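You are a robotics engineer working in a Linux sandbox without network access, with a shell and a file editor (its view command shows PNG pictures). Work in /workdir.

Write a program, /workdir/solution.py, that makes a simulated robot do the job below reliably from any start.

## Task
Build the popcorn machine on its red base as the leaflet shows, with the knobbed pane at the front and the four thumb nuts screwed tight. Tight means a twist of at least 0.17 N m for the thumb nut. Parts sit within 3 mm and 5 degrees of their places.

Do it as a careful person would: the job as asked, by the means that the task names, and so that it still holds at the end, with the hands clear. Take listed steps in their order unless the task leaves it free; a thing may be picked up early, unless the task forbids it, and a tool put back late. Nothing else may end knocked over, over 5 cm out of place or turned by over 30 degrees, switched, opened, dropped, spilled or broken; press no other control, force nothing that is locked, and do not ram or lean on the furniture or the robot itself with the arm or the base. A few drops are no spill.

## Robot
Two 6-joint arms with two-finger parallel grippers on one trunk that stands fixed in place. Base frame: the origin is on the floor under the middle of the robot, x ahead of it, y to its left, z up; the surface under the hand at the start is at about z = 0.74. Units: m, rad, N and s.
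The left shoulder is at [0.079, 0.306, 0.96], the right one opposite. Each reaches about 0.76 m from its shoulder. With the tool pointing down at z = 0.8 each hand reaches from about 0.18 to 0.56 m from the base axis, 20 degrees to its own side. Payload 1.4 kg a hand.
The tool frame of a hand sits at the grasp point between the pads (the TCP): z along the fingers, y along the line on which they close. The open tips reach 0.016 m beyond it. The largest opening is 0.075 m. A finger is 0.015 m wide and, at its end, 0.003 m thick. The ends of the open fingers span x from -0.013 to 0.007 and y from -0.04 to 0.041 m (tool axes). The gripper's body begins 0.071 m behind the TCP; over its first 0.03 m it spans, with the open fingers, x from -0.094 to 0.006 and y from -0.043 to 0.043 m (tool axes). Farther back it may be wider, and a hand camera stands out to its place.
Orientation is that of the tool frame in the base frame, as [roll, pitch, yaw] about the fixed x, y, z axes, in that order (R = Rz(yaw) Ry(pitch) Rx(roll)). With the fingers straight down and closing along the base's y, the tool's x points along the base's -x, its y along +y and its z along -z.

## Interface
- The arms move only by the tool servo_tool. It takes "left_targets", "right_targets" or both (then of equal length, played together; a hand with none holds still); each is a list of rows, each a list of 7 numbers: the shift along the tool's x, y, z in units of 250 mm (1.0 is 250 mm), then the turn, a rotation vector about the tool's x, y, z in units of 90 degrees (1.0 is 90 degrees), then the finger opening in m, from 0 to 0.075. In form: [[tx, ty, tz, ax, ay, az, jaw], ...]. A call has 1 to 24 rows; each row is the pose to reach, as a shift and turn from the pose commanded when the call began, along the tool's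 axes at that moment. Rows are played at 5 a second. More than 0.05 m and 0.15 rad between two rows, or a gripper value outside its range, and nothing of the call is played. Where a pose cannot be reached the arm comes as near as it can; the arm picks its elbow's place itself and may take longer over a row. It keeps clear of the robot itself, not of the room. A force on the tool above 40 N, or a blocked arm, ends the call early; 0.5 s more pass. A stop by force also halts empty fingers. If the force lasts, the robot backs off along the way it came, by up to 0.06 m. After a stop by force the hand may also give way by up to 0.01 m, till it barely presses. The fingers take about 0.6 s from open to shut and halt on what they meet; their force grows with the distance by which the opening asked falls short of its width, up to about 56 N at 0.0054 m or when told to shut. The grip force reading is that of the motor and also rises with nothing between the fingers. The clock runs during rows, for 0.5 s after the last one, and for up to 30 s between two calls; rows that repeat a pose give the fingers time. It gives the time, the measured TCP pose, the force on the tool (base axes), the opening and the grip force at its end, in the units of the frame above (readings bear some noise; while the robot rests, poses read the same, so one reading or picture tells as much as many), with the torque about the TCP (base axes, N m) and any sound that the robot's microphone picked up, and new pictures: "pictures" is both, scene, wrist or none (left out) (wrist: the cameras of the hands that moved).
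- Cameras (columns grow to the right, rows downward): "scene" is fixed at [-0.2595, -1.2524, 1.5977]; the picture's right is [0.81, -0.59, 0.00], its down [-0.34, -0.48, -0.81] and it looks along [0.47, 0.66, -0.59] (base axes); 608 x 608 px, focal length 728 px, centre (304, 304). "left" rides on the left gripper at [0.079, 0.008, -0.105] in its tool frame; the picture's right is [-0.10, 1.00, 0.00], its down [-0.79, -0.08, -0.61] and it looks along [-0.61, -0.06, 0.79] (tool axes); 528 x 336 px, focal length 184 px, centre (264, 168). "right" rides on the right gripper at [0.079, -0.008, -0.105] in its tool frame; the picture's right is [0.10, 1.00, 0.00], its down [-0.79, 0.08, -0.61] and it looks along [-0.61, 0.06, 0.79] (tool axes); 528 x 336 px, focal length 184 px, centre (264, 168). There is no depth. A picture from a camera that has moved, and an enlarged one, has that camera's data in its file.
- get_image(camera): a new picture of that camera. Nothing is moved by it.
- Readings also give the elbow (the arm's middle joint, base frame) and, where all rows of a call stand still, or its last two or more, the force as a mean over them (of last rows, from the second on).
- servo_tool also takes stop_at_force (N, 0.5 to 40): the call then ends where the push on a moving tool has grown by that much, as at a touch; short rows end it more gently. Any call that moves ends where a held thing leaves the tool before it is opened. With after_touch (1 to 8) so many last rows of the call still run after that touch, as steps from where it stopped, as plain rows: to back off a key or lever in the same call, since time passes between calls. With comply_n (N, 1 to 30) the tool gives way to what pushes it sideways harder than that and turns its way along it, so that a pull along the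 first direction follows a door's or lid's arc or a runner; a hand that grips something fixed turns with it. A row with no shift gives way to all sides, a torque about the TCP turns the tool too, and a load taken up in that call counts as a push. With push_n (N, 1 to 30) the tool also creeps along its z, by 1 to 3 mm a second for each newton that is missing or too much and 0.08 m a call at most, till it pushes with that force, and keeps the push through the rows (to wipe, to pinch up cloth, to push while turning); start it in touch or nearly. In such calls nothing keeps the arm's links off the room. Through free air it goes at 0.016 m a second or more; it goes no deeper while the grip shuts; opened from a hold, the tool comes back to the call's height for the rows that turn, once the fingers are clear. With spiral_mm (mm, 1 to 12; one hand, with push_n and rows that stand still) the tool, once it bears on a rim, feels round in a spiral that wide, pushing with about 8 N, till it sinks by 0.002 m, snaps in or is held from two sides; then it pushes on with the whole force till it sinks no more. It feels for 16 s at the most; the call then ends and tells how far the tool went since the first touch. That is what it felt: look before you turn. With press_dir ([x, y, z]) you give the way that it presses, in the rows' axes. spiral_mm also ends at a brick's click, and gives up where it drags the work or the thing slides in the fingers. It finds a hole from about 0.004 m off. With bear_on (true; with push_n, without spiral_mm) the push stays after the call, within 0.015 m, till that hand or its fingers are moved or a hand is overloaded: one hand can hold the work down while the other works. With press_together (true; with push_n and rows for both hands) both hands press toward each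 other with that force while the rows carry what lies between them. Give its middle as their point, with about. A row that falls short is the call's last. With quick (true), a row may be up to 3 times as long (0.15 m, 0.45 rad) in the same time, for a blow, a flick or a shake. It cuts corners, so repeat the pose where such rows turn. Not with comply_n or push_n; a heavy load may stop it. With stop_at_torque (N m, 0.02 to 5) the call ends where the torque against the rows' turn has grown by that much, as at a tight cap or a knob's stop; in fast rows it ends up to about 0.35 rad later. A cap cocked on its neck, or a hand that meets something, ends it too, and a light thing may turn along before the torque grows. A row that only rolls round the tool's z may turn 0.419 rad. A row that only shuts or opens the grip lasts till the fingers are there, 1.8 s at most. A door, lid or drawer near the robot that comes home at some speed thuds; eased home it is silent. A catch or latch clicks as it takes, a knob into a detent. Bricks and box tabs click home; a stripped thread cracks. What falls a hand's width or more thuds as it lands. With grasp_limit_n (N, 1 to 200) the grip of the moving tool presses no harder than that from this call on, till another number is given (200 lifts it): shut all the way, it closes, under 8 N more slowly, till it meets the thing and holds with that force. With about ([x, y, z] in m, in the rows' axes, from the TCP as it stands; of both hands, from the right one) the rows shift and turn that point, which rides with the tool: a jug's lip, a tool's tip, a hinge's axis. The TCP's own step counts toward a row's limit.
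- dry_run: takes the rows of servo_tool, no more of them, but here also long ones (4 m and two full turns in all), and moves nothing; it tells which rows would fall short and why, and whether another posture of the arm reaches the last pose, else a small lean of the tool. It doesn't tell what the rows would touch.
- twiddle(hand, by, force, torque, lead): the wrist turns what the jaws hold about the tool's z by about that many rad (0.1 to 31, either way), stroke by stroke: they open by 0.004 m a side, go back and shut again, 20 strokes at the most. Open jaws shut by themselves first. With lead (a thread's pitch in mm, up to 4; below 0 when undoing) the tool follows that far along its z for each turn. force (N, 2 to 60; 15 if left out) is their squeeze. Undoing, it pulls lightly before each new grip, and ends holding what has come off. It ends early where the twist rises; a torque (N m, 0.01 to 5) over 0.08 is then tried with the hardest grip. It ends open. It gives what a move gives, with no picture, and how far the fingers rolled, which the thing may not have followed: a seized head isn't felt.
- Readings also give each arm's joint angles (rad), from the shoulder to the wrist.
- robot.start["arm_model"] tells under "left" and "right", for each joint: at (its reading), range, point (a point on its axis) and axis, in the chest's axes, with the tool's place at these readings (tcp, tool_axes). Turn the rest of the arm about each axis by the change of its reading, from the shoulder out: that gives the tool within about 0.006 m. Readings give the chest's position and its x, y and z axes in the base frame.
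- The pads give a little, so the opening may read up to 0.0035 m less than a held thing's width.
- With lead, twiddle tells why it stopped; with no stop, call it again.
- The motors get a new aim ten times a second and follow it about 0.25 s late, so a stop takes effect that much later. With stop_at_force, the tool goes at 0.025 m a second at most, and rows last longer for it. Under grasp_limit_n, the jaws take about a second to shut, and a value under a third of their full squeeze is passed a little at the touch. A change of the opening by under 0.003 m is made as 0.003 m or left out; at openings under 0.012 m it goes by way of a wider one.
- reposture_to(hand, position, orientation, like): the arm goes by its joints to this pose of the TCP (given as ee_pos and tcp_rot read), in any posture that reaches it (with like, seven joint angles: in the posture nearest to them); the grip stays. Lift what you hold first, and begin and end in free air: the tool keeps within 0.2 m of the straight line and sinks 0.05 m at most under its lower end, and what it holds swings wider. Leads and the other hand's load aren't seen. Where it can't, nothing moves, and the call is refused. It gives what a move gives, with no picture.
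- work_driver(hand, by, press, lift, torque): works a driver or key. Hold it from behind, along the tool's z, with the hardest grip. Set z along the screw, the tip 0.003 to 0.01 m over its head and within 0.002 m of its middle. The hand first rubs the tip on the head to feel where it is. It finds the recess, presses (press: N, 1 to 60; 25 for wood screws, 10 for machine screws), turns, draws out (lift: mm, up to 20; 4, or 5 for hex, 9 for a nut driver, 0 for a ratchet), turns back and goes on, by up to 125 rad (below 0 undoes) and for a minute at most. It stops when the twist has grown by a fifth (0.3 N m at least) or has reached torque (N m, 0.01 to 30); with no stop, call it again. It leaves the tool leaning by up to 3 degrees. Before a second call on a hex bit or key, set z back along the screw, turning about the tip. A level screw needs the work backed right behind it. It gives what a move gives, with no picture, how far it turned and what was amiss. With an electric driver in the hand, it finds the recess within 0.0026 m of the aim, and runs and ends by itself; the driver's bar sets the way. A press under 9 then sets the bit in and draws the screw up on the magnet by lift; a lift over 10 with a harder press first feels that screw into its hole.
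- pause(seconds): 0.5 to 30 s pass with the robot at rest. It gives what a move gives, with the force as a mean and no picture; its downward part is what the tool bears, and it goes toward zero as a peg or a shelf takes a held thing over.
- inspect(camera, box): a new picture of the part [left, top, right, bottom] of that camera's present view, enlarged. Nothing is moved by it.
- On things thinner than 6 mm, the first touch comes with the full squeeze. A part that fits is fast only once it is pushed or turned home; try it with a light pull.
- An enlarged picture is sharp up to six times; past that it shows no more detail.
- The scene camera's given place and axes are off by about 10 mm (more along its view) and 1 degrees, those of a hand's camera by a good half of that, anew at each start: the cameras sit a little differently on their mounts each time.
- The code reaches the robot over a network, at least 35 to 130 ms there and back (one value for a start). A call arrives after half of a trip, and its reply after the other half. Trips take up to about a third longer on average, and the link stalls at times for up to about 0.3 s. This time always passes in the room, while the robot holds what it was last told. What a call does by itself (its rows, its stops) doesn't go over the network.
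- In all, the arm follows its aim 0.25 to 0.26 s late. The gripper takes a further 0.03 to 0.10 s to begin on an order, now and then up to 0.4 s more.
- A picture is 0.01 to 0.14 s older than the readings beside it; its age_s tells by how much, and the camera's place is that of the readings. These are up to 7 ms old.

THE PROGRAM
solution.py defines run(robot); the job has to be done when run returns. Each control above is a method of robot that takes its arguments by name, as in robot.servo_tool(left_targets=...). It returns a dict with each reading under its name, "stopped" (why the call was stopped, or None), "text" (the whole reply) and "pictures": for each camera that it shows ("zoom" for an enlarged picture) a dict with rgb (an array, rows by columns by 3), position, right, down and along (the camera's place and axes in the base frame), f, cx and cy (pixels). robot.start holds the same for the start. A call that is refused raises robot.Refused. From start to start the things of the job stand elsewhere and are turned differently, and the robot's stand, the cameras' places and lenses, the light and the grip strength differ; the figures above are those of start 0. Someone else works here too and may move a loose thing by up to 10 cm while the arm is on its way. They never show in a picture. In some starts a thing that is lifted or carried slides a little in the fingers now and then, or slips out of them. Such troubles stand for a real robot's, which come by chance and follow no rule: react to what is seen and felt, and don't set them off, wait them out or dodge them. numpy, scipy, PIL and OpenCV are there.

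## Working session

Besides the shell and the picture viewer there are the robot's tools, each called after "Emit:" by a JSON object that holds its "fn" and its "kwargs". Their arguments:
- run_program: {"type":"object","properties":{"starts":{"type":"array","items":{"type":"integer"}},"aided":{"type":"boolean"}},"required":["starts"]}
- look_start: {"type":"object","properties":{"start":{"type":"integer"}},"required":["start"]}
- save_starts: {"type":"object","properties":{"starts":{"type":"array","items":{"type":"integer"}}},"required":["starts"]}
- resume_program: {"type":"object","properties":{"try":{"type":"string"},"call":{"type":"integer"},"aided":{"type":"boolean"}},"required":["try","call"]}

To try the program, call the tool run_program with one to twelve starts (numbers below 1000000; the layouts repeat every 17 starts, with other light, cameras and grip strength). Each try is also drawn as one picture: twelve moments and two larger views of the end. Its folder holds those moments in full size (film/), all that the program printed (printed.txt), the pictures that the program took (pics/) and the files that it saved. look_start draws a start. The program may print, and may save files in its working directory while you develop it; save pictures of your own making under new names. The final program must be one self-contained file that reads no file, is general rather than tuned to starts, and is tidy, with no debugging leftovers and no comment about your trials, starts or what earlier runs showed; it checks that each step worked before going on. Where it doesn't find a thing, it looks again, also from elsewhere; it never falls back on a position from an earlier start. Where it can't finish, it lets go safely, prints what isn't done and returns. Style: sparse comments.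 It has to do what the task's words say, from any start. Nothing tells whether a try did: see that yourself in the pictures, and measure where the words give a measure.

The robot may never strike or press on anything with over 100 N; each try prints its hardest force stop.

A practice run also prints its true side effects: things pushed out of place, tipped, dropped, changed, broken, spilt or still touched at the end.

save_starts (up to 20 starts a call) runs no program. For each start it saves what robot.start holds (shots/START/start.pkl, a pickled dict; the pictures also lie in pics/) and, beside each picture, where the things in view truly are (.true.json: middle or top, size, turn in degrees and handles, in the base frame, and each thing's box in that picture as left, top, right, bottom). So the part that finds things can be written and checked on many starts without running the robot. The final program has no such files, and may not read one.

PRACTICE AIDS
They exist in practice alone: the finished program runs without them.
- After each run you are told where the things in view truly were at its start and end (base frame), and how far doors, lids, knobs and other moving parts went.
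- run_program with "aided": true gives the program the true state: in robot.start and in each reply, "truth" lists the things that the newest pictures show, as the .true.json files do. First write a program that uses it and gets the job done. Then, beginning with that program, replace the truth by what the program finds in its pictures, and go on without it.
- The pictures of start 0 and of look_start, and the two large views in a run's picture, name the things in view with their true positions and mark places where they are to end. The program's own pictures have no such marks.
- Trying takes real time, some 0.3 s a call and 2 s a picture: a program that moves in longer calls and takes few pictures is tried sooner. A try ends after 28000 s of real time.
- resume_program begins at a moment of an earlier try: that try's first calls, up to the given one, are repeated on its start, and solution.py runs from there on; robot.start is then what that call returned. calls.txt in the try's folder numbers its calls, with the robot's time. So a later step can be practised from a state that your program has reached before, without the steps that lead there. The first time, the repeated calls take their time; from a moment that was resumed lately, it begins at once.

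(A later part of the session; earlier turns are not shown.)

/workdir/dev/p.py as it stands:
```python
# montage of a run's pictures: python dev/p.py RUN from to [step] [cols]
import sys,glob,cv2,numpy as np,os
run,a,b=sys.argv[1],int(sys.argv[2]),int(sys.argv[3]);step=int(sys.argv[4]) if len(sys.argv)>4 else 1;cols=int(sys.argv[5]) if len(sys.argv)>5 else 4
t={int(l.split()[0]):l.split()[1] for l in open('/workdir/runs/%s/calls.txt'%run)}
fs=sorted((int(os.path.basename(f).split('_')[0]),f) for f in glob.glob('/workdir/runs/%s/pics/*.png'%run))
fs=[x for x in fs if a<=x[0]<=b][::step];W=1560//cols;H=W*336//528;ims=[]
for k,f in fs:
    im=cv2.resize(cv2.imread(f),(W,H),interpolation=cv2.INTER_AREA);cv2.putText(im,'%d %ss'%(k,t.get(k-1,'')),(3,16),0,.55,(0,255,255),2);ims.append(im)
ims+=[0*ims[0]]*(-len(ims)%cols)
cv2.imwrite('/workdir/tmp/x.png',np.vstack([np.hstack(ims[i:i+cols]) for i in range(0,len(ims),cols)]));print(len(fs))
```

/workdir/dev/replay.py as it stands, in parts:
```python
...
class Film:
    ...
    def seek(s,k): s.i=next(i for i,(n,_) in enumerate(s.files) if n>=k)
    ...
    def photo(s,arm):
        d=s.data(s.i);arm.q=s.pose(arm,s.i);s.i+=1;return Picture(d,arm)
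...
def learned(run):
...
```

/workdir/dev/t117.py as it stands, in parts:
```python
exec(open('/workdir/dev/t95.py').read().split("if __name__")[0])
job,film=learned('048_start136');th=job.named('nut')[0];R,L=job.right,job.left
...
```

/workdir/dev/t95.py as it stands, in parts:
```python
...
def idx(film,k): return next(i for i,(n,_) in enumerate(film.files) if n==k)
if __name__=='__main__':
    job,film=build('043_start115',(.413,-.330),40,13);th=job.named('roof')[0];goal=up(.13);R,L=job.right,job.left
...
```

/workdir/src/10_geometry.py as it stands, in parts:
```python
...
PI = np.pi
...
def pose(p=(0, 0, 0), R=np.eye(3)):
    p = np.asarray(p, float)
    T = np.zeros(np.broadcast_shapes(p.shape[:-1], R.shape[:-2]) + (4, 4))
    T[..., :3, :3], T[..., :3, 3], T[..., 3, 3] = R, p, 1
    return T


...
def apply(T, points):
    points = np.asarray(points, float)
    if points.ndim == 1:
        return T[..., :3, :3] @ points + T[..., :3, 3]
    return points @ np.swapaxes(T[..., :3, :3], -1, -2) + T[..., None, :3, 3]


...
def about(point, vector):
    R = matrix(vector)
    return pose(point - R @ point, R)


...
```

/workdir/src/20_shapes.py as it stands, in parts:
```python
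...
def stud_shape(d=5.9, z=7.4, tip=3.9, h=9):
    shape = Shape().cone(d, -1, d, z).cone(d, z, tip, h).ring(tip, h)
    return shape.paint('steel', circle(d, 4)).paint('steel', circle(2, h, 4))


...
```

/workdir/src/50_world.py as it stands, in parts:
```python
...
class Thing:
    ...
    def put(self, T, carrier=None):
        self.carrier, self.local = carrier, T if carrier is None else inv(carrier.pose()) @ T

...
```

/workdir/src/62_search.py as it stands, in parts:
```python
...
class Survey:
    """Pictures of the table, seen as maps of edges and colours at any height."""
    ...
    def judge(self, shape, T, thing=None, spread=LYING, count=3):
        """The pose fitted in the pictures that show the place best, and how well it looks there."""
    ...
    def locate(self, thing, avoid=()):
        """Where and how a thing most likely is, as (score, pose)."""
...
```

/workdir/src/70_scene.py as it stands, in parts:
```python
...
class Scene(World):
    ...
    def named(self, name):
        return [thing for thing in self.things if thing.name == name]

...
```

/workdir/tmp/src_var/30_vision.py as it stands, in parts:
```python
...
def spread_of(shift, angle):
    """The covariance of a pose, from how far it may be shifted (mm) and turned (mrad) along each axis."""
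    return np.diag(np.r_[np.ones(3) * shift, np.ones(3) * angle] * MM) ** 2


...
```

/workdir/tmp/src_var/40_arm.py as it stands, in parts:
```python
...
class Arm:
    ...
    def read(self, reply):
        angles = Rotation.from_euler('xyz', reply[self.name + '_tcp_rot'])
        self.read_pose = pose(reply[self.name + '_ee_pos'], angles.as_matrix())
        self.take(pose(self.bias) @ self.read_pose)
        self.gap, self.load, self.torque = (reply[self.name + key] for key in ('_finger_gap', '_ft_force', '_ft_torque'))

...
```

View /workdir/tmp/x.png

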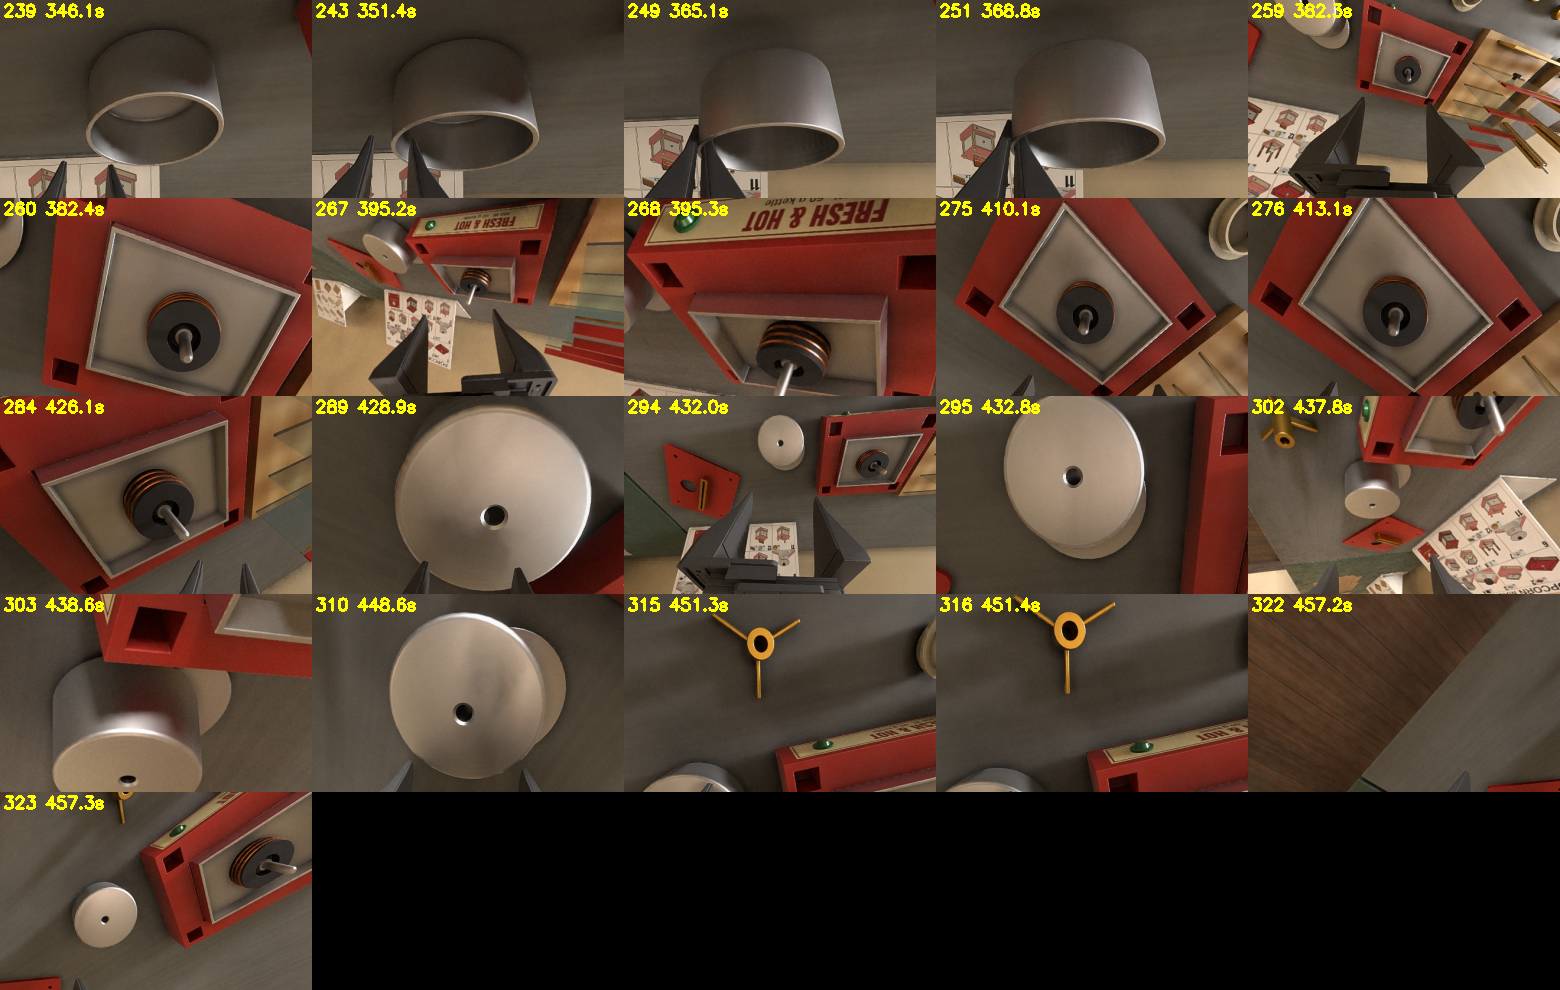

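```bash
cd /workdir && cat src/64_kinds* src/78_assembly*
```

```text
# ---------------------------------------------------------------- the parts and where to grip them

def degrees(first, last, step):
    return np.radians(np.arange(first, last + 1e-6, step))


def astride(top, heading, tilt):
    """Tool poses at the top of a round thing, drawn back as they lean so that the pads stay on it."""
    return tool(top - turn(2, heading) @ X * 0.013 * (tilt[:, None] - 0.2).clip(0), heading, tilt)


def round_grips(z, tilts):
    heading, tilt = grid(degrees(0, 345, 15), tilts)
    return astride(z * MM * Z, heading, tilt), 0.3 * abs(tilt - 0.15)


def flat_grips(points, tilts, headings=(0, PI)):
    index, heading, tilt = grid(range(len(points)), headings, tilts)
    points = np.array(points, float)[index.astype(int)]
    return tool(points[:, :3] * MM, heading, tilt), points[:, 3] + 0.3 * abs(tilt - 0.1)


def wall_grips(radius, z, angles, tilts, cost=0.0):
    poses, costs = flat_grips([(0, radius, z, cost)], tilts)
    return (upright((0, 0, 0), angles)[:, None] @ poses).reshape(-1, 4, 4), np.tile(costs, len(angles))


def joined(*families):
    return tuple(np.concatenate(column) for column in zip(*families))


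def toppled(shape, tilt):
    """The pose of a shape that has tipped by this angle and rests over the origin."""
    hull = shape.hull @ turn(0, tilt).T
    return pose(-np.r_[(hull.min(0) + hull.max(0))[:2] / 2, hull[:, 2].min()], turn(0, tilt))


class Kind:
    """A shape, its level that shows best from above, grips with their costs and the width they close on, and how it may fall."""

    def __init__(self, shape, level, width, grips, floor=0.0, squeeze=200, falls=()):
        self.shape, self.level, self.width, self.floor = shape, level * MM, width * MM, floor * MM
        self.falls = [toppled(shape, np.radians(tilt)) for tilt in falls]
        self.grips, self.costs = grips
        self.opening, self.least = min(self.width + 0.018, OPEN), max(self.width - 0.0065, 0.0008)
        self.squeeze, self.passable = squeeze, level > 60 and width < 5


def plate_grips(a, z, lower):
    """Grips on the top edge of an upright plate, and on its sides at these heights."""
    top = [(x, 0, z, abs(x) / 250) for x in np.linspace(12 - a / 2, a / 2 - 12, 7)]
    sides = [flat_grips([(x, 0, low, 0.4) for low in lower], degrees(45, 105, 15), [heading])
             for x, heading in ((10 - a / 2, 0), (a / 2 - 10, PI))]
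    return joined(flat_grips(top, degrees(-30, 70, 10)), *sides)


def pane_kind(a, knob=False):
    return Kind(pane_shape(a, knob), 129, 3, plate_grips(a, 119, (70, 95, 115)))


def socket_grips():
    walls = [([(i * 94.1, j * 65, -8, 0) for i, j in CORNERS], (-PI / 2, PI / 2)), ([(i * 80, j * 79.1, -8, 0) for i, j in CORNERS], (0, PI))]
    poses, costs = joined(*(flat_grips(points, degrees(14, 34, 10), headings) for points, headings in walls))
    return poses @ pose((-0.0005, 0, -0.016)), costs


def post_grips():
    """Grips across a standing post, and shallow ones, either way round, for a post that lies on the table."""
    headings = degrees(0, 270, 90)
    across, dear = flat_grips([(0, 0, z, 2.5) for z in range(40, 150, 15)], degrees(70, 130, 15), headings)
    shallow, costs = joined(flat_grips([(0, 0, z, 1.5) for z in (60, 80, 100, 120, 140)], degrees(40, 100, 10), headings),
                            flat_grips([(0, 0, z, 2.5) for z in (15, 35)], degrees(70, 130, 15), headings),
                            (across @ upright((0, 0, 0), PI), dear))
    return joined(flat_grips([(0, 0, z, abs(z - 130) / 500) for z in (70, 100, 130, 150)], degrees(-30, 100, 10), headings),
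                  (shallow @ pose(-0.0095 * Z), costs))


TILTS = degrees(-20, 50, 10)
KINDS = {
    'base': Kind(base_shape(), 50, 7.8, socket_grips(), floor=50),
    'pan': Kind(pan_shape(), 20, 3, joined(wall_grips(47.5, 22, np.array([0, PI]), TILTS),
                                           wall_grips(62.5, 22, np.array([1, 3]) * PI / 2, TILTS, 0.2))),
    'heater': Kind(heater_shape(), 22, 51, round_grips(20, TILTS), falls=[90]),
    'pot': Kind(pot_shape(), 48, 4, wall_grips(42.5, 48, degrees(0, 345, 15), TILTS)),
    'stirrer': Kind(stirrer_shape(), 8, 18, round_grips(29, TILTS), falls=[113]),
    'lid': Kind(lid_shape(), 7, 21, round_grips(31, TILTS)),
    'post': Kind(post_shape(), 157, 20, post_grips(), falls=[90]),
    'narrow pane': pane_kind(118),
    'wide pane': pane_kind(148),
    'knobbed pane': pane_kind(148, True),
    'roof': Kind(roof_shape(), 8, 16, flat_grips([(x, -10, 27, abs(x) / 100) for x in (-20, 0, 20)], TILTS)),
    'nut': Kind(nut_shape(), 14, 24.6, round_grips(19.5, TILTS), falls=[90, 180]),
    'cup': Kind(cup_shape(), 42, 40, round_grips(44, TILTS), squeeze=12, falls=[67, 107, 180]),
    'sign': Kind(sign_shape(), 62, 4, plate_grips(110, 56, [48])),
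}
RACKS = (
    ('pane rack', pane_rack(), 0.134, [('sign', (0, 0, 13)), ('knobbed pane', (0, 50, 5)), ('narrow pane', (0, 100, 5)),
                                       ('narrow pane', (0, 150, 5)), ('wide pane', (0, 200, 5))]),
    ('post rack', post_rack(), 0.163, [('post', (0, y, 6)) for y in (-90, -30, 30, 90)]),
)




# ---------------------------------------------------------------- fitting the parts

SLACK = spread_of(0.15, 1.5)
PLACED = spread_of(3, 30)
WOBBLE = {'post': spread_of(0.3, 7.5), 'roof': spread_of((1.2, 1.2, 0.4), (3, 3, 10)), 'stud': spread_of((2, 2, 1), 3)}


def circling(count, turns):
    angles = np.arange(count) * 2 * PI * turns / count
    return np.c_[np.cos(angles), np.sin(angles), 0 * angles] * np.minimum(1, np.arange(count)[::-1, None] / 3)


class Fitting(Moving):
    """Fits the part in the right hand; poses and forces are in the base's frame, points in the part's."""

    def where(self):
        return inv(self.base.pose()) @ self.right.held.pose()

    def tool_for(self, T):
        return self.base.pose() @ T @ inv(self.right.held.local)

    def bear(self, poses, force=0 * Z, at=0 * Z):
        if not self.right.steer(self.tool_for(poses), force @ self.base.pose()[:3, :3].T, apply(self.right.held.local, at)):
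            raise Trouble('the right arm was stopped')

    def lean(self, point):
        """How far the mates stand from their goals near this point."""
        shifts, weights = [0 * Z], [1]
        for mate in [mate for mate in self.mates if mate.name == self.mates[-1].name]:
            near = apply(inv(mate.goal), point).clip(mate.shape.hull.min(0), mate.shape.hull.max(0))
            shifts.append(apply(mate.local, near) - apply(mate.goal, near))
            weights.append((norm(apply(mate.goal, near) - point) + 0.01) ** -4)
        return np.average(shifts, 0, weights) * (1, 1, 0)

    def weigh_hold(self, thing, pictures):
        """Where the held part seems to have slid or swung, let both cameras decide how it lies in the hand."""
        prior, spread = in_hand(thing)
        near, far = (self.views(thing.shape, pictures[arm], thing) for arm in (self.right, self.left))
        found = self.match(near, prior, spread, slips(thing))
        rivals = [T for T in (slips(thing)[0], found[0] if found else prior) if norm(diff(T, prior) * (1, 1, 1, 0.06, 0.06, 0.06)) > 0.006]
        if rivals:
            thing.put(max((prior, *rivals), key=lambda T: fit(near, T, spread, 50)[1] + fit(far, T, spread + 2 * STEADY, 50)[1]), self.right)
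            log('   weighed', diff(thing.pose(), prior) * 1000)

    def sight(self, thing, at=0 * Z):
        """Measure the base, a part and its mates with both cameras; the left camera's own error is worked out with them."""
        bodies, focus, held = [self.base, thing, *self.mates], apply(thing.pose(), at), self.right.held is thing
        watched = bodies[any(mate.name == 'roof' for mate in self.mates):]
        subjects = np.concatenate([body.points(0.008) for body in watched]), around(focus, 0.025)
        pictures = {arm: [arm.close_up(points) for points in subjects] for arm in (self.right, self.left)}
        if held and not self.blind(self.right, thing):
            self.weigh_hold(thing, pictures)
        level = upright((*self.base.pose()[:2, 3], self.table + BASE_TOP), yaw_of(self.base.pose()))
        priors, spreads = zip((level, STEADY), in_hand(thing) if held else (thing.pose(), PLACED),
                              *((level @ (mate.goal if mate.name == 'post' else mate.local), WOBBLE[mate.name]) for mate in self.mates))
        total = np.linalg.inv(block_diag(*spreads, 2 * STEADY))
        pulls, maps, shown = np.zeros(len(total)), np.eye(len(total)).reshape(len(bodies) + 1, 6, -1), set()
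        for k in range(2, len(bodies)):
            maps[k, :, :6] = lever(priors[k][:3, 3] - level[:3, 3])
        for arm in pictures:
            for k in (0, *range(2, len(bodies)), 1):
                body, prior = bodies[k], priors[k]
                if body not in watched or self.blind(arm, body):
                    continue
                depends = maps[k] + lever(prior[:3, 3] - focus) @ maps[-1] * (arm is self.left)
                gain = np.linalg.solve(total, depends.T).T
                expected, spread = nudge(prior, gain @ pulls), spreads[k] / (6 if body in shown else 2) + gain @ depends.T
                # The roof hides most of the base, and seen from the side it mirrors the light.
                framed = body is self.base and thing.name == 'roof'
                found = self.match(self.views(frame_shape() if framed else body.shape, pictures[arm], body, *self.mates * framed), expected, spread,
                                   slips(thing) if held and body is thing and arm is self.left and thing not in shown else (),
                                   plain=0.55 if body.name == 'roof' and body.fitted else 1)
                if found and (body is thing or abs(found[0] - expected)[2, 3] < (0.012 if arm is self.left else 0.008)):
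                    T, _, information, pull = found
                    damped = depends.T @ np.linalg.inv(2 * np.eye(6) + information @ SLACK)
                    total += damped @ information @ depends
                    pulls += damped @ (pull + information @ diff(T, prior))
                    shown.add(body)
        if shown <= {thing} or thing not in shown:
            raise Lost(self.base if shown <= {thing} else thing)
        steps = maps @ np.linalg.solve(total, pulls)
        log('   sight', *(diff(nudge(prior, step), body.pose()) * 1000 for body, prior, step in zip(bodies[:2], priors, steps)), steps[-1] * 1000)
        for body, prior, step in zip(bodies, priors, steps):
            body.put(nudge(prior, step), body.carrier)
        log('   leans', [self.lean(apply(mate.goal, mate.shape.hull[:, 2].max() * Z))[:2] * 1000 for mate in self.mates])

    def hover(self, wanted, at=0 * Z, tolerance=0.002):
        """Bring the held part to a pose, by sight; gives that pose as shifted with the mates."""
        thing = self.right.held
        target = pose(self.lean(apply(wanted, at))) @ wanted
        for _ in range(4):
            self.right.reach(self.tool_for(target), 0.004, 0.008)
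            self.sight(thing, at)
            if not thing.shape.period:
                respin = spun(yaw_of(inv(self.where()) @ wanted))
                thing.local, thing.grip = thing.local @ respin, inv(respin) @ thing.grip
            target = pose(self.lean(apply(wanted, at))) @ wanted
            miss = diff(self.where() @ pose(at), target @ pose(at))
            log('hover', miss * 1000)
            miss = norm(miss * (1, 1, 0.5, 0.05, 0.05, 0.05))
            if miss < tolerance:
                break
        if miss > 2 * tolerance:
            raise Trouble('the %s could not be held over its place' % thing.name)
        return target

    def review(self):
        """Forget what failed attempts have made of the machine's pose, and look at the whole base again."""
        self.base.put(self.base.standing(self.base.pose(), self.table))
        for mate in self.mates:
            mate.local = mate.goal
        self.view(self.left, self.base, self.base.points()[::6], 0.26)
        self.look(self.left, self.base, NUDGED)

    def approach(self, rim, depth):
        """Hold the part over its seat, with the left camera watching its foot."""
        arm, thing = self.right, self.right.held
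        wary = thing.kind.passable or self.doubt > 0.3
        if self.doubt > 0.3:
            self.review()
        self.rest(self.left)
        height = next((h for h in (0.055, 0.04) if wary and np.isfinite(self.awkwardness(up(h) @ rim))), 0.025)
        self.travel(arm, arm.joints(self.tool_for(up(height) @ rim))[0])
        watched = apply(self.base.pose() @ up(0.003) @ rim, thing.foot())
        tools = self.tool_for(up(np.array([0, -depth / 2, -depth])) @ rim)
        self.view(self.left, thing, watched, 0.2, unit(watched.mean(0) - (arm.pose() @ arm.mount)[:3, 3]),
                  arm.joints(np.r_[tools, tools[2:] @ up(-0.035)])[0])
        if wary or self.check_hold(arm):
            self.sight(thing)
        self.hover(up(0.015) @ rim, tolerance=0.005)

    def awkwardness(self, T):
        tools = self.tool_for(T)[None, None]
        return (self.effort(self.right, tools) + self.crowding(self.right, tools, self.right.gap, [self.right.held]))[0]

    def tuck(self, rim, attempt):
        """Start a square foot in its socket: lean it, dip the low corner in, slide that home and straighten up."""
        side = self.right.held.grip[:3, 1]
        corners = [0.01 * (i * np.cross(side, Z) + j * side) for i, j in CORNERS]
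        leanings = [rim @ about(corner, np.cross(Z, unit(corner)) * 0.14) for corner in corners]
        (usable,) = cheapest(np.array([self.awkwardness(T) for T in leanings]) + 0.3 * (CORNERS[:, 0] < 0), 3)
        if not len(usable):
            raise Trouble('there is no room to lean the post')
        corner, leaning = corners[usable[attempt % len(usable)]], leanings[usable[attempt % len(usable)]]
        toward = rim[:3, :3] @ unit(corner)
        short = pose(-0.004 * toward) @ leaning
        self.hover(up(0.003) @ short, corner)
        self.bear(between(up(0.003) @ short, up(-0.002) @ short, 6), np.linspace(0, -1.5, 6)[:, None] * Z, corner)
        log('  landed', (apply(self.where(), corner) - apply(rim, corner)) * 1000, toward, self.right.force())
        self.bear(between(up(-0.002) @ short, up(-0.003) @ leaning, 8), np.linspace(0.2, 1.5, 8)[:, None] * toward - 1.5 * Z, corner)
        log('  slid', (apply(self.where(), corner) - apply(rim, corner)) * 1000)
        twist = spun(0.025 * circling(16, 4)[:, 0])
        self.bear(between(up(-0.003) @ leaning, up(-0.006) @ rim, 16) @ twist, np.linspace(1.2, 0.3, 16)[:, None] * toward - 2 * Z, corner)
        log('  straight', diff(self.where(), rim) * 1000)
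        return norm(diff(self.where(), rim)[:2]) < 0.004

    def catch(self, T, corner, way, bias=0 * Z):
        """Lower a corner into its groove; if it lands beside it, push it across till it drops in."""
        spot, along, stray = apply(T, corner), np.cross(way, Z), 0.0
        self.bear(between(self.where(), up(-0.004) @ T, 6), np.linspace(0, 1, 6)[:, None] * bias, corner)
        if (apply(self.where(), corner) - spot) @ way > 0.003:
            way = -way
        for push in np.arange(0, 3.1, 0.3):
            moved = apply(self.where(), corner) - spot
            log('  catch', round(push, 1), round(moved @ way * 1000, 1), moved * 1000, self.right.force())
            if moved[2] < -0.0035 or moved @ way > 0.008:
                return abs(moved @ way) < 0.008
            stray = np.clip(stray + 0.6 * moved @ along, -0.003, 0.003)
            aim = (moved @ way + 0.001) * way - stray * along + (min(moved[2], 0.001) - 0.003) * Z
            self.bear([pose(aim) @ T] * 2, bias + push * way - 1.2 * Z, corner)
        return False

    def lodge(self, T, corner, along, across):
        """Press a pane's end against its post and work it from side to side; True if it has gone home in the groove."""
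        sway = circling(18, 2)[:, 1:2] * across
        self.bear(pose(0.0035 * sway + 0.002 * along) @ between(self.where(), T, 18), 0.5 * along + 0.4 * sway, corner)
        moved = apply(self.where(), corner) - apply(T, corner)
        log('  lodged', round(moved @ along * 1000, 1), round(moved @ across * 1000, 1), round(moved[2] * 1000, 1))
        return moved @ along > -0.0005 and abs(moved @ across) < 0.006

    def slot(self, rim, attempt):
        """Start a plate in its grooves: first the end under the hand, with the other lifted clear of its stud, then that."""
        plate, way = self.right.held, (-1) ** attempt
        half = plate.shape.hull[:, 0].max()
        rigid, side = plate.name == 'sign', np.sign(plate.grip[0, 3] - 0.02 * plate.grip[0, 2])
        end, tilt = min(itertools.product((1, -1), (0.12,) if rigid else (0.2, 0.16)),
                        key=lambda lean: self.awkwardness(rim @ about(lean[0] * half * X, lean[0] * lean[1] * Y)) - 0.4 * lean[0] * side - 9 * lean[1])
        first, along, across, inset = end * half * X, end * rim[:3, 0], way * rim[:3, 1], 0.002 if rigid else 0.0008
        short, dip = MM * np.array((5, (5, 3, 2.5, 4)[attempt]) if rigid else ((1.5, 4.5, 0.8, 6.5)[attempt], 8))
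        start = pose(0.003 * Z - inset * across - short * along) @ rim @ about(first, tilt * end * Y)
        log('  slot', end, tilt, way)
        if not self.catch(up(-0.003) @ self.hover(start, first), first, across):
            return False
        raised = about(first, 0.0015 / half * end * Y)
        dipped = rim @ about(-first, dip / (2 * half) * end * Y) @ about(first, inset / (2 * half) * way * end * Z) @ raised
        if not rigid and not self.lodge(dipped, first, along, across):
            return False
        over = self.hover(pose((0.0017 if rigid else 0.0007) * along) @ dipped, -first, 0.003 if rigid else 0.002)
        log('  second', (apply(self.where(), -first) - apply(over, -first)) * 1000, (apply(self.where(), first) - apply(rim, first)) * 1000, along, across)
        return self.catch(over @ inv(raised), -first, across, 0.8 * rigid * along)

    def above(self, T):
        """How far the highest corner of the held part still is above where it would be at T."""
        hull = self.right.held.shape.hull
        return (apply(self.where(), hull) - apply(T, hull))[:, 2].max()

    def settle(self, T, deep):
        """Land the held part at T and circle ever wider, bearing lightly, till all of it has dropped this deep."""
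        self.bear(between(self.where(), up(-deep - 0.0015) @ T, 5))
        for radius in (3, 4, 5, 6, 7):
            log('  settle', radius, round(-self.above(T) * 1000, 1), diff(self.where(), T) * 1000, self.right.force())
            if self.above(T) < -deep:
                break
            T = pose((self.where() - T)[:3, 3] * (0.3, 0.3, 0)) @ T
            rounds = radius * MM * circling(16, 1.75) + (min(self.above(T), 0) - 0.0003 * radius) * Z
            self.bear(pose(rounds) @ T @ spun(0.015 * circling(16, 4)[:, 0]), -2 * Z)
        return self.above(T) < -deep

    def sink(self, goal, sway):
        """Lower the held part to its goal by stages, circling where it sticks; True once it is there."""
        stalls = 0
        for _ in range(16):
            strength, low = min(0.3 + 0.35 * stalls, 1), max(self.above(goal) - (0.015 if stalls else 0.03), 0)
            heights = np.r_[np.linspace(self.where()[2, 3] - goal[2, 3], low, 6)[1:], [low] * 8 * bool(stalls or not low)]
            rounds = circling(len(heights), len(heights) / 6)
            self.bear(up(heights) @ goal @ spun(0.02 * strength * rounds[:, 0]), rounds * sway * strength - (2 + 2 * strength) * Z)
            log('  sunk', stalls, diff(self.where(), goal) * 1000)
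            if stalls > (self.right.held.name == 'pan') and self.where()[2, 3] - goal[2, 3] < (0.0038 if self.mates else 0.002):
                foot = self.right.held.foot()
                return norm((apply(self.where(), foot) - apply(goal, foot))[:, :2], axis=1).max() < 0.008
            stalls = stalls + 1 if not low or self.above(goal) > low + 0.006 else 0
            if stalls == 4:
                break
        return False
```

```bash
cd /workdir && python dev/p.py 048_start143 636 682 1 5; grep -n "def stud_shape" -A8 src/20_shapes.py; grep -n "def post_shape" -A12 src/20_shapes.py; grep -n "def close_up" -A22 src/40_arm.py; grep -n "def reach" -A22 src/40_arm.py; grep -n "def colour_match" -A14 src/30_vision.py;  grep -n "def viewpoints" -A14 src/*.py; ls dev/t11[56].py; cat dev/t116.py
```

```text
11
188:def stud_shape(d=5.9, z=7.4, tip=3.9, h=9):
189-    shape = Shape().cone(d, -1, d, z).cone(d, z, tip, h).ring(tip, h)
190-    return shape.paint('steel', circle(d, 4)).paint('steel', circle(2, h, 4))
191-
192-
193-def pane_shape(a, knob=False, t=3, h=129):
194-    shape = Shape(2 * PI if knob else PI).block(a, t, 0, h, opaque=False)
195-    for z0, z1 in ((0, 12), (16, 18.2)):
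196-        shape.box(a, t, z0, z1).box(a, t, h - z1, h - z0)
167:def post_shape(a=20, h=157, groove=4.3, deep=5, top=174, stud=6):
168-    face = Shape()
169-    edge = [(a / 2, groove / 2), (a / 2, a / 2), (groove / 2, a / 2)]
170-    for x, y in edge:
171-        face.path([(x, y, 0), (x, y, h)])
172-    face.path([(*p, h) for p in [(a / 2 - deep, groove / 2)] + edge + [(groove / 2, a / 2 - deep)]])
173-    face.path([(*p, 0) for p in edge]).paint('gold', grid([a / 2], (-6, 6), (60, 100, 140)).T)
174-    shape = Shape(PI / 2).block(a, a, 0, h).block(stud, stud, h, top, opaque=False).outline(stud, h, stud, top - 2).ring(stud - 2, top)
175-    for k in range(4):
176-        shape.add(face, upright((0, 0, 0), k * PI / 2))
177-    return shape.paint('gold', circle(18, h, 4) @ turn(2, PI / 4))
178-
179-
81:    def close_up(self, points, most=5.0):
82-        size = self.view_size()
83-        pixels = self.pixels(points)[0].clip(0, size)
84-        low, high = pixels.min(0), pixels.max(0)
85-        span = size * np.clip(((high - low + 16) / size).max(), 1 / most, 1)
86-        corner = ((low + high - span) / 2).clip(0, size - span)
87-        return self.photo([*corner, *(corner + span)])
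88-
89-    def resync(self):
90-        """Give the arm an absolute aim: its rows are relative to the last one, and stray over long moves and stops."""
91-        q = self.aim.clip(LOW + 0.02, HIGH - 0.02)
92-        T, s = forward(q, self.side), -self.side
93-        like = [s * q[0], q[1], 0, q[2], q[3], s * q[4] + PI / 2, s * q[5]]
94-        try:
95-            reply = self.robot.reposture_to(hand=self.name, position=T[:3, 3].tolist(), like=[float(a) for a in like],
96-                                            orientation=Rotation.from_matrix(T[:3, :3]).as_euler('xyz').tolist())
97-        except self.robot.Refused:
98-            return
99-        self.aim, self.in_step = q, not reply['stopped']
100-        self.read(reply)
101-
102-    def rows_between(self, first, last):
103-        T = forward(np.linspace(first, last, 7), self.side)
162:    def reach(self, goal, tolerance=0.002, step=0.012):
163-        """Go straight to a pose in free air, learning how much the arm sags."""
164-        sag = self.sag
165-        for attempt, worst in enumerate((1, 0.018, 0.01, 0.007)):
166-            if not self.line(goal, step) or norm(diff(goal, self.pose())[:3]) > worst:
167-                break
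168-            miss = self.joints(goal)[0] - self.q
169-            self.sag = (self.sag + miss ** 3 / (miss ** 2 + 0.005 ** 2)).clip(-SAG, SAG)
170-            if norm(diff(goal, self.pose()) * (1, 1, 1, 0.2, 0.2, 0.2)) < tolerance + 0.004 * (attempt > 1):
171-                return
172-        if norm(diff(goal, self.pose()) * (1, 1, 1, 0.2, 0.2, 0.2)) > tolerance + 0.004:
173-            log('  HELD', diff(goal, self.pose()) * 1000, self.sag * 1000, (self.aim - self.q) * 1000, attempt)
174-            self.sag = sag
175-            raise Trouble('the %s arm is held back' % self.name)
176-
177-    def force(self, at=0 * Z):
178-        """The force that the tool exerts, from how far the soft joints are held back."""
179-        weight = 1 / (DEADBAND * STIFFNESS)
180-        return np.linalg.lstsq(self.levers(self.q, at) * weight[:, None], (self.aim - self.q - self.sag) / DEADBAND, rcond=None)[0]
181-
182-    def grip(self, jaw, rows=4, **options):
183-        return self.send([self.aim] * rows, jaw, **options)
184-
176:def colour_match(view, T):
177-    shape, picture, screens = view
178-    points = apply(T, shape.spots[:, :3])
179-    seen = picture.shows(points, [(shape, T, -2.2 * MM), *screens])
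180-    if not seen.any():
181-        return 0.5
182-    scores = colour_scores(picture, picture.project(points[seen])[None])[0]
183-    kinds = shape.spots[seen, 3].astype(int)
184-    return np.mean([scores[kinds == kind, kind].mean() for kind in set(kinds)])
185-
186-
src/70_scene.py:3:def viewpoints(arm, target, distance, heading, pitch, roll):
src/70_scene.py-4-    """Tool poses from which the camera sees the target beside the fingers."""
src/70_scene.py-5-    R = tool(np.zeros(3), heading, pitch, roll)[..., :3, :3]
src/70_scene.py-6-    return pose(target - R @ (-np.sin(0.3), 0, np.cos(0.3)) * distance[:, None] - R @ arm.mount[:3, 3], R)
src/70_scene.py-7-
src/70_scene.py-8-
src/70_scene.py-9-def bearing(arm, point):
src/70_scene.py-10-    return np.arctan2(*(point - shoulder(arm.side))[1::-1])
src/70_scene.py-11-
src/70_scene.py-12-
src/70_scene.py-13-class Scene(World):
src/70_scene.py-14-    """Calibrates the arms and finds the parts."""
src/70_scene.py-15-
src/70_scene.py-16-    def add(self, name, T):
src/70_scene.py-17-        thing = Thing(name, KINDS[name].shape, T)
dev/t115.py
dev/t116.py
import sys;sys.argv=['x','7']
src=open('/workdir/dev/sim.py').read();exec(src[:src.index("job.doubt=0")+11])
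job.table_side=getattr(job,'table_side',-.6)
calls=[]
def look(arm,thing,spread=None):
    ok=thing is job.base or norm(diff(thing.pose(),truth[thing])[:3])<.012 if thing in truth or thing is job.base else True
    calls.append((arm.name,thing.name,ok));return ok
job.look=look
sign=job.named('sign')[0];truth={sign:sign.pose()};sign.put(pose((.02,-.12,.22))@sign.pose());sign.dropped=True;job.doubt=.2
job.refind(sign);print(calls,diff(sign.pose(),truth[sign]));calls.clear()
pot=job.named('pot')[0];truth[pot]=pot.pose();job.doubt=.6;print(job.misplacement(job.base.pose()))
job.refind(pot);print(calls,job.drags,job.misplacement(job.base.pose()))
```

View /workdir/tmp/x.png

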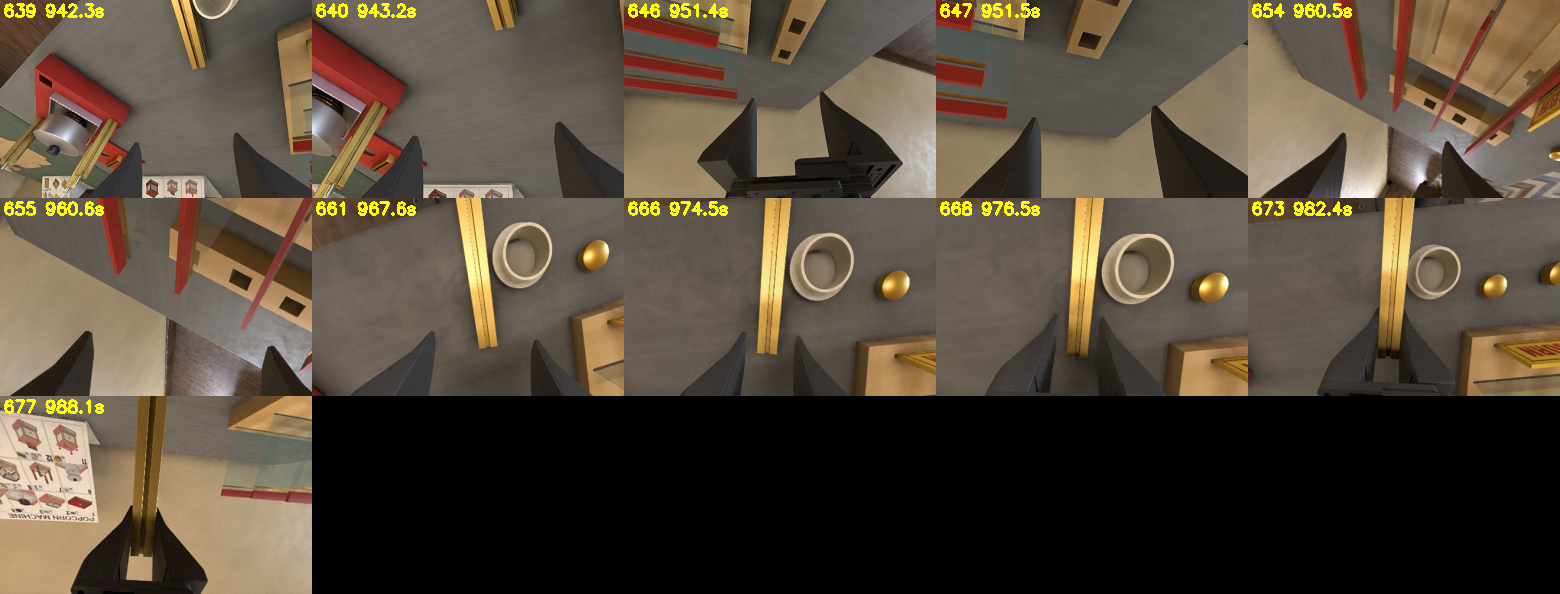

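```bash
cd /workdir && grep -l "start112" dev/t*.py | tail -3; tail -n 12 $(grep -l "start112" dev/t*.py | tail -1); ls runs/043_start112/pics | wc -l; ls tmp/cal_*; cat > dev/t118.py <<'E'
exec(open('/workdir/dev/t95.py').read().split("if __name__")[0])
job,film=learned('048_start143');th=job.named('post')[0];R,L=job.right,job.left
np.set_printoptions(precision=3)
stud=stud_shape(z=15.4,h=17)
for k in(639,661,666,668):
    film.seek(k);R.gap=.075 if k<666 else .038;P=film.photo(R);th.put(np.eye(4));S=Survey(job,[P],.45);sc,T=S.locate(th)
    ends=(T,T@about(th.kind.level/2*Z,PI*X))
    print(k,round(sc,2),[(apply(e,.157*Z),round(S.judge(stud,e@pose(.157*Z),th,spread_of(1.5,10))[0],3)) for e in ends])
E
time python dev/t118.py
```

```text
dev/t108.py
dev/t109.py
if not p:
    k=th.kind;p=job.plan_relay(th,np.where((k.costs > 1) & (k.grips[:, 2, 2] < -0.45), 0, np.inf), rest=k.falls[0]);print(p and p[0])

if p:
    th.put(p[3]);print('then',[job.take_costs(a,th).min() for a in(L,R)]);q=job.plan_relay(th,give);print(q and q[0])
print('yaws on the table')
for at in((.40,.40),(.62,.33),(.33,-.08),(.55,-.10)):
  out=[]
  for yaw in range(0,360,45):
    th.put(upright((*at,job.table),np.radians(yaw))@th.kind.falls[0]);c=[job.take_costs(a,th) for a in(L,R)]
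    out.append('%d:%.1f/%.1f'%(yaw,min(x[:404].min() for x in c),min(x.min() for x in c)))
  print(at,out)
1508
tmp/cal_037_start100.pkl
tmp/cal_037_start101.pkl
tmp/cal_037_start102.pkl
tmp/cal_037_start103.pkl
tmp/cal_037_start104.pkl
tmp/cal_037_start105.pkl
tmp/cal_037_start106.pkl
tmp/cal_037_start107.pkl
tmp/cal_037_start108.pkl
tmp/cal_037_start109.pkl
tmp/cal_037_start110.pkl
tmp/cal_037_start111.pkl
tmp/cal_043_start112.pkl
tmp/cal_043_start113.pkl
tmp/cal_043_start115.pkl
tmp/cal_043_start120.pkl
tmp/cal_046_start126.pkl
tmp/cal_046_start131.pkl
tmp/cal_046_start132.pkl
tmp/cal_046_start135.pkl
tmp/cal_048_start136.pkl
tmp/cal_048_start138.pkl
tmp/cal_048_start143.pkl
639 0.48 [(array([ 0.428, -0.146,  0.755]), np.float64(0.056)), (array([ 0.274, -0.117,  0.748]), 0.0)]
661 0.31 [(array([ 0.416, -0.129,  0.747]), np.float64(0.098)), (array([ 0.262, -0.102,  0.748]), 0.0)]
666 0.28 [(array([ 0.402, -0.127,  0.748]), np.float64(0.093)), (array([ 0.247, -0.1  ,  0.748]), 0.0)]
668 0.27 [(array([ 0.371, -0.121,  0.748]), np.float64(0.011)), (array([ 0.217, -0.094,  0.748]), 0.0)]
real	0m13.466s
user	0m13.553s
sys	0m0.088s
```

```bash
cd /workdir && sed -n 1,200p dev/sim.py | cut -c1-260; grep -l "turn_over" dev/t*.py
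```

```text
# smoke test on a kinematic mock: python dev/sim.py CHECKPOINT [first step]
exec(open('/workdir/dev/fake.py').read())
import traceback,os
np.set_printoptions(precision=1)
V=[int(os.environ.get("V",0))]
def log(*a):
    if V[0] or str(a[0]).split()[0] in('TROUBLE','pass','relay','direct','strokes','drag') and a[0]!='drag': print('   ',*a,flush=True)
def seen(*a): pass
def shot(*a): pass
def probe(*a): pass
def where_from(job):
    tb=traceback.extract_tb(sys.exc_info()[2]);return '>'.join(f.name for f in tb)+':%d'%tb[-1].lineno
class Spy: n=0
class Mock:
    class Refused(Exception): pass
    def __init__(s,job):
        s.job=job;s.start=job.left.robot.start;s.t=0;s.pics=0;s.calls=0;s.last={'right_ft_torque':0,'right_grip_force':0}
        s.q={a.name:a.q.copy() for a in(job.left,job.right)};s.cmd={a.name:forward(a.aim,a.side) for a in(job.left,job.right)};s.gap={a.name:a.gap for a in(job.left,job.right)}
        for a in(job.left,job.right): a.robot=s;a.bias=0*a.bias
    def reply(s):
        s.calls+=1;out={'stopped':None}
        for n,side in(('left',1),('right',-1)):
            T=forward(s.q[n],side);out.update({n+'_ee_pos':T[:3,3],n+'_tcp_rot':Rotation.from_matrix(T[:3,:3]).as_euler('xyz'),n+'_finger_gap':s.gap[n],n+'_ft_force':[0,0,0],n+'_ft_torque':[0,0,getattr(s,'tz',0)]})
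        return out
    def servo_tool(s,left_targets=None,right_targets=None,**o):
        n='left' if left_targets else 'right';arm=getattr(s.job,n);rows=np.array(left_targets or right_targets);assert len(rows)<=24
        prev=np.eye(4)
        for r in rows:
            D=pose(r[:3]*.25,matrix(r[3:6]*PI/2));d=diff(D,prev);prev=D
            if norm(d[:3])>.05*(3 if o.get('quick') else 1) or norm(d[3:])>.15*(3 if o.get('quick') else 1): raise s.Refused('step')
            T=s.cmd[n]@D;a=inverse(T,arm.side)[0];s.q[n]=s.q[n].clip(a-DEADBAND,a+DEADBAND)
        s.cmd[n]=T;s.t+=len(rows)*.2+.6
        if rows[-1,6]>0: s.gap[n]=rows[-1,6]
        elif not arm.held: s.gap[n]=min((t for t in s.job.things if t.kind),key=lambda t:t.distance(apply(arm.pose(),[(0,0,.012)]))[0]).kind.width
        return s.reply()
    def reposture_to(s,hand,position,orientation,like):
        s.cmd[hand]=pose(position,Rotation.from_euler('xyz',orientation).as_matrix());return s.reply()
    def get_image(s,camera,key=None):
        s.pics+=1;arm=getattr(s.job,camera);T=forward(s.q[camera],arm.side)@arm.given_mount
        return {'pictures':{key or camera:dict(s.start['pictures'][camera],position=T[:3,3],right=T[:3,0],down=T[:3,1],along=T[:3,2])}}
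    def inspect(s,camera,box): return s.get_image(camera,'zoom')
class Test(Job):
    k=0
    def match(s,views,prior,spread,others=(),least=0,plain=1): return prior,.7,np.diag([1e7]*3+[1e4]*3),np.zeros(6)
    def bear(s,poses,force=0*Z,at=0*Z): Job.bear(s,poses)
    def drag(s,grip,path): s.base.put(path[-1])
    def misfit(s,*a): Job.misfit(s,*a);return 0
    def pinch(s,*a): s.k+=1;s.right.robot.tz=.5*(s.k>3);Job.pinch(s,*a)
    def tighten(s,*a): s.k=0;Job.tighten(s,*a)
    def settle(s,T,d): Job.settle(s,T,d+.004);Job.settle(s,T,d);return True
    def catch(s,*a): Job.catch(s,*a);return True
    def on_stud(s,*a): Job.on_stud(s,*a);return True
    def lodge(s,*a): Job.lodge(s,*a);return True
    def let_go(s,arm,carrier=None,**k):
        th=arm.held;Job.let_go(s,arm,carrier,**k)
    def install(s,thing,goal,depth):
        s.doubt=max(s.doubt,float(os.environ.get('DOUBT',0)));Job.install(s,thing,goal,depth);thing.local=thing.goal
arg=sys.argv[1]
job=fakeworld(int(arg)) if arg.isdigit() else fakejob('/workdir/runs/'+arg)
job.drags=int(os.environ.get("DRAGS",0));job.__class__=Test;m=Mock(job);job.mates=[];job.doubt=0
for t in job.things:
    t.goal=t.home=t.local;t.dropped=False
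done=sum(t.fitted for t in job.things);first=int(sys.argv[2]) if len(sys.argv)>2 else 0
for k,step in enumerate(job.steps()):
    if k<done: continue
    if k<first:
        t=min((t for t in job.named(step[0]) if not t.fitted),key=lambda t:t.pose()[0,3]);t.carrier=job.base;t.local=t.goal=upright(np.array(step[1])*MM,step[2]);t.fitted=True;continue
    t0,s0,p0,c0=time.time(),m.t,m.pics,m.calls
    try: job.step(*step)
    except Trouble as e: print('FAILED',e);break
    print(k,step[0],'cpu %.0f sim %.0f pics %d calls %d'%(time.time()-t0,m.t-s0,m.pics-p0,m.calls-c0),flush=True)
job.withdraw()
dev/t89.py
dev/t91.py
dev/t92.py
dev/t93.py
```

```bash
cd /workdir && head -n 12 dev/t108.py | cut -c1-300; cat dev/t93.py | cut -c1-300; grep -l "stud_shape" dev/t*.py; grep -c "post" runs/04[368]*/printed.txt | head -40; grep "post" runs/04[368]*/printed.txt | grep -v "Not done" | sort | uniq -c
```

```text
exec(open('/workdir/dev/t95.py').read().split("if __name__")[0])
import sys
job,film=build('043_start112',(.40,-.33),140,8);R,L=job.right,job.left
posts=job.named('post');th=max((t for t in posts),key=lambda t:(not t.fitted));print([ (t.fitted,t.pose()[:3,3]*1000) for t in posts])
far=max(job.named('post rack')[0].pose()@pose((0,y,.006)) for y in(.09,)) if 0 else None
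VERB[0]=1
def pic(k,arm):
    film.seek(k);arm.gap=arm.jaw=OPEN;return film.photo(arm)
rest={a:inverse(tool(shoulder(a.side) + (0.12, 0.2 * a.side, 0.1), 1.03 * a.side, 0.5), a.side)[0] for a in(L,R)}
ps=[pic(751,L),pic(758,R)]
L.q,R.q=rest[L],rest[R]
t0=time.time();s,T=Survey(job,ps).locate(th);print('near',s,T[:3,3]*1000,T[:3,2],time.time()-t0)
src=open('/workdir/dev/sim.py').read();exec(src[:src.index("arg=sys.argv[1]")])
rng=np.random.default_rng(1)
for run in('042_start220','042_start205','042_start211'):
  for name,f in(('nut',1),('nut',0),('cup',2),('cup',0),('cup',1),('heater',0)):
    job=fakejob('/workdir/runs/%s/cp_learn.pkl'%run);job.__class__=Test;m=Mock(job);job.mates=[];job.doubt=.2;th=job.named(name)[0]
    th.put(upright((*th.pose()[:2,3],job.table),rng.uniform(-PI,PI))@th.kind.falls[f]);out=[]
    def fall(T):
        a=T[:3,2];F=min(th.kind.falls,key=lambda F:abs(np.arccos(F[2,2].clip(-1,1))-np.arccos(T[2,2].clip(-1,1)))-.3*(F[2,2]>-.9));return upright((*T[:2,3],job.table),np.arctan2(a[1],a[0])+PI/2)@F
    _l=log;log=lambda *a:out.append('%s %s: %d>%d'%(a[1][0],a[2],a[3],a[4])) if a[0]=='turn over' else None
    for k in range(5):
        try: job.turn_over(th)
        except Trouble as t: out.append(str(t));job.doubt+=.2;continue
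        if th.pose()[2,2]>.7: out.append('upright');break
        th.put(fall(th.pose()))
    log=_l;print(run,name,f,out,flush=True)
dev/t118.py
runs/043_start112/printed.txt:14
runs/043_start113/printed.txt:0
runs/043_start114/printed.txt:0
runs/043_start115/printed.txt:0
runs/043_start116/printed.txt:0
runs/043_start117/printed.txt:0
runs/043_start118/printed.txt:0
runs/043_start119/printed.txt:0
runs/043_start120/printed.txt:1
runs/043_start121/printed.txt:0
runs/043_start122/printed.txt:0
runs/043_start123/printed.txt:0
runs/046_start124/printed.txt:1
runs/046_start125/printed.txt:0
runs/046_start126/printed.txt:1
runs/046_start127/printed.txt:0
runs/046_start128/printed.txt:0
runs/046_start129/printed.txt:0
runs/046_start130/printed.txt:0
runs/046_start131/printed.txt:1
runs/046_start132/printed.txt:0
runs/046_start133/printed.txt:0
runs/046_start134/printed.txt:0
runs/046_start135/printed.txt:0
runs/048_start136/printed.txt:0
runs/048_start137/printed.txt:0
runs/048_start138/printed.txt:1
runs/048_start139/printed.txt:0
runs/048_start140/printed.txt:0
runs/048_start141/printed.txt:1
runs/048_start142/printed.txt:1
runs/048_start143/printed.txt:2
runs/048_start144/printed.txt:0
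runs/048_start145/printed.txt:1
runs/048_start146/printed.txt:0
runs/048_start147/printed.txt:0
      1 runs/043_start112/printed.txt:Setback: the post is not where it was
     11 runs/043_start112/printed.txt:Setback: the post was not found again
      1 runs/043_start112/printed.txt:Stopped: the post was not found again
      1 runs/046_start124/printed.txt:Setback: the post is not where it was
      1 runs/048_start141/printed.txt:Setback: the post is not where it was
      1 runs/048_start142/printed.txt:Setback: the post could not be held over its place
      1 runs/048_start143/printed.txt:Setback: the post is not where it was
      1 runs/048_start145/printed.txt:Setback: the post did not go in
```

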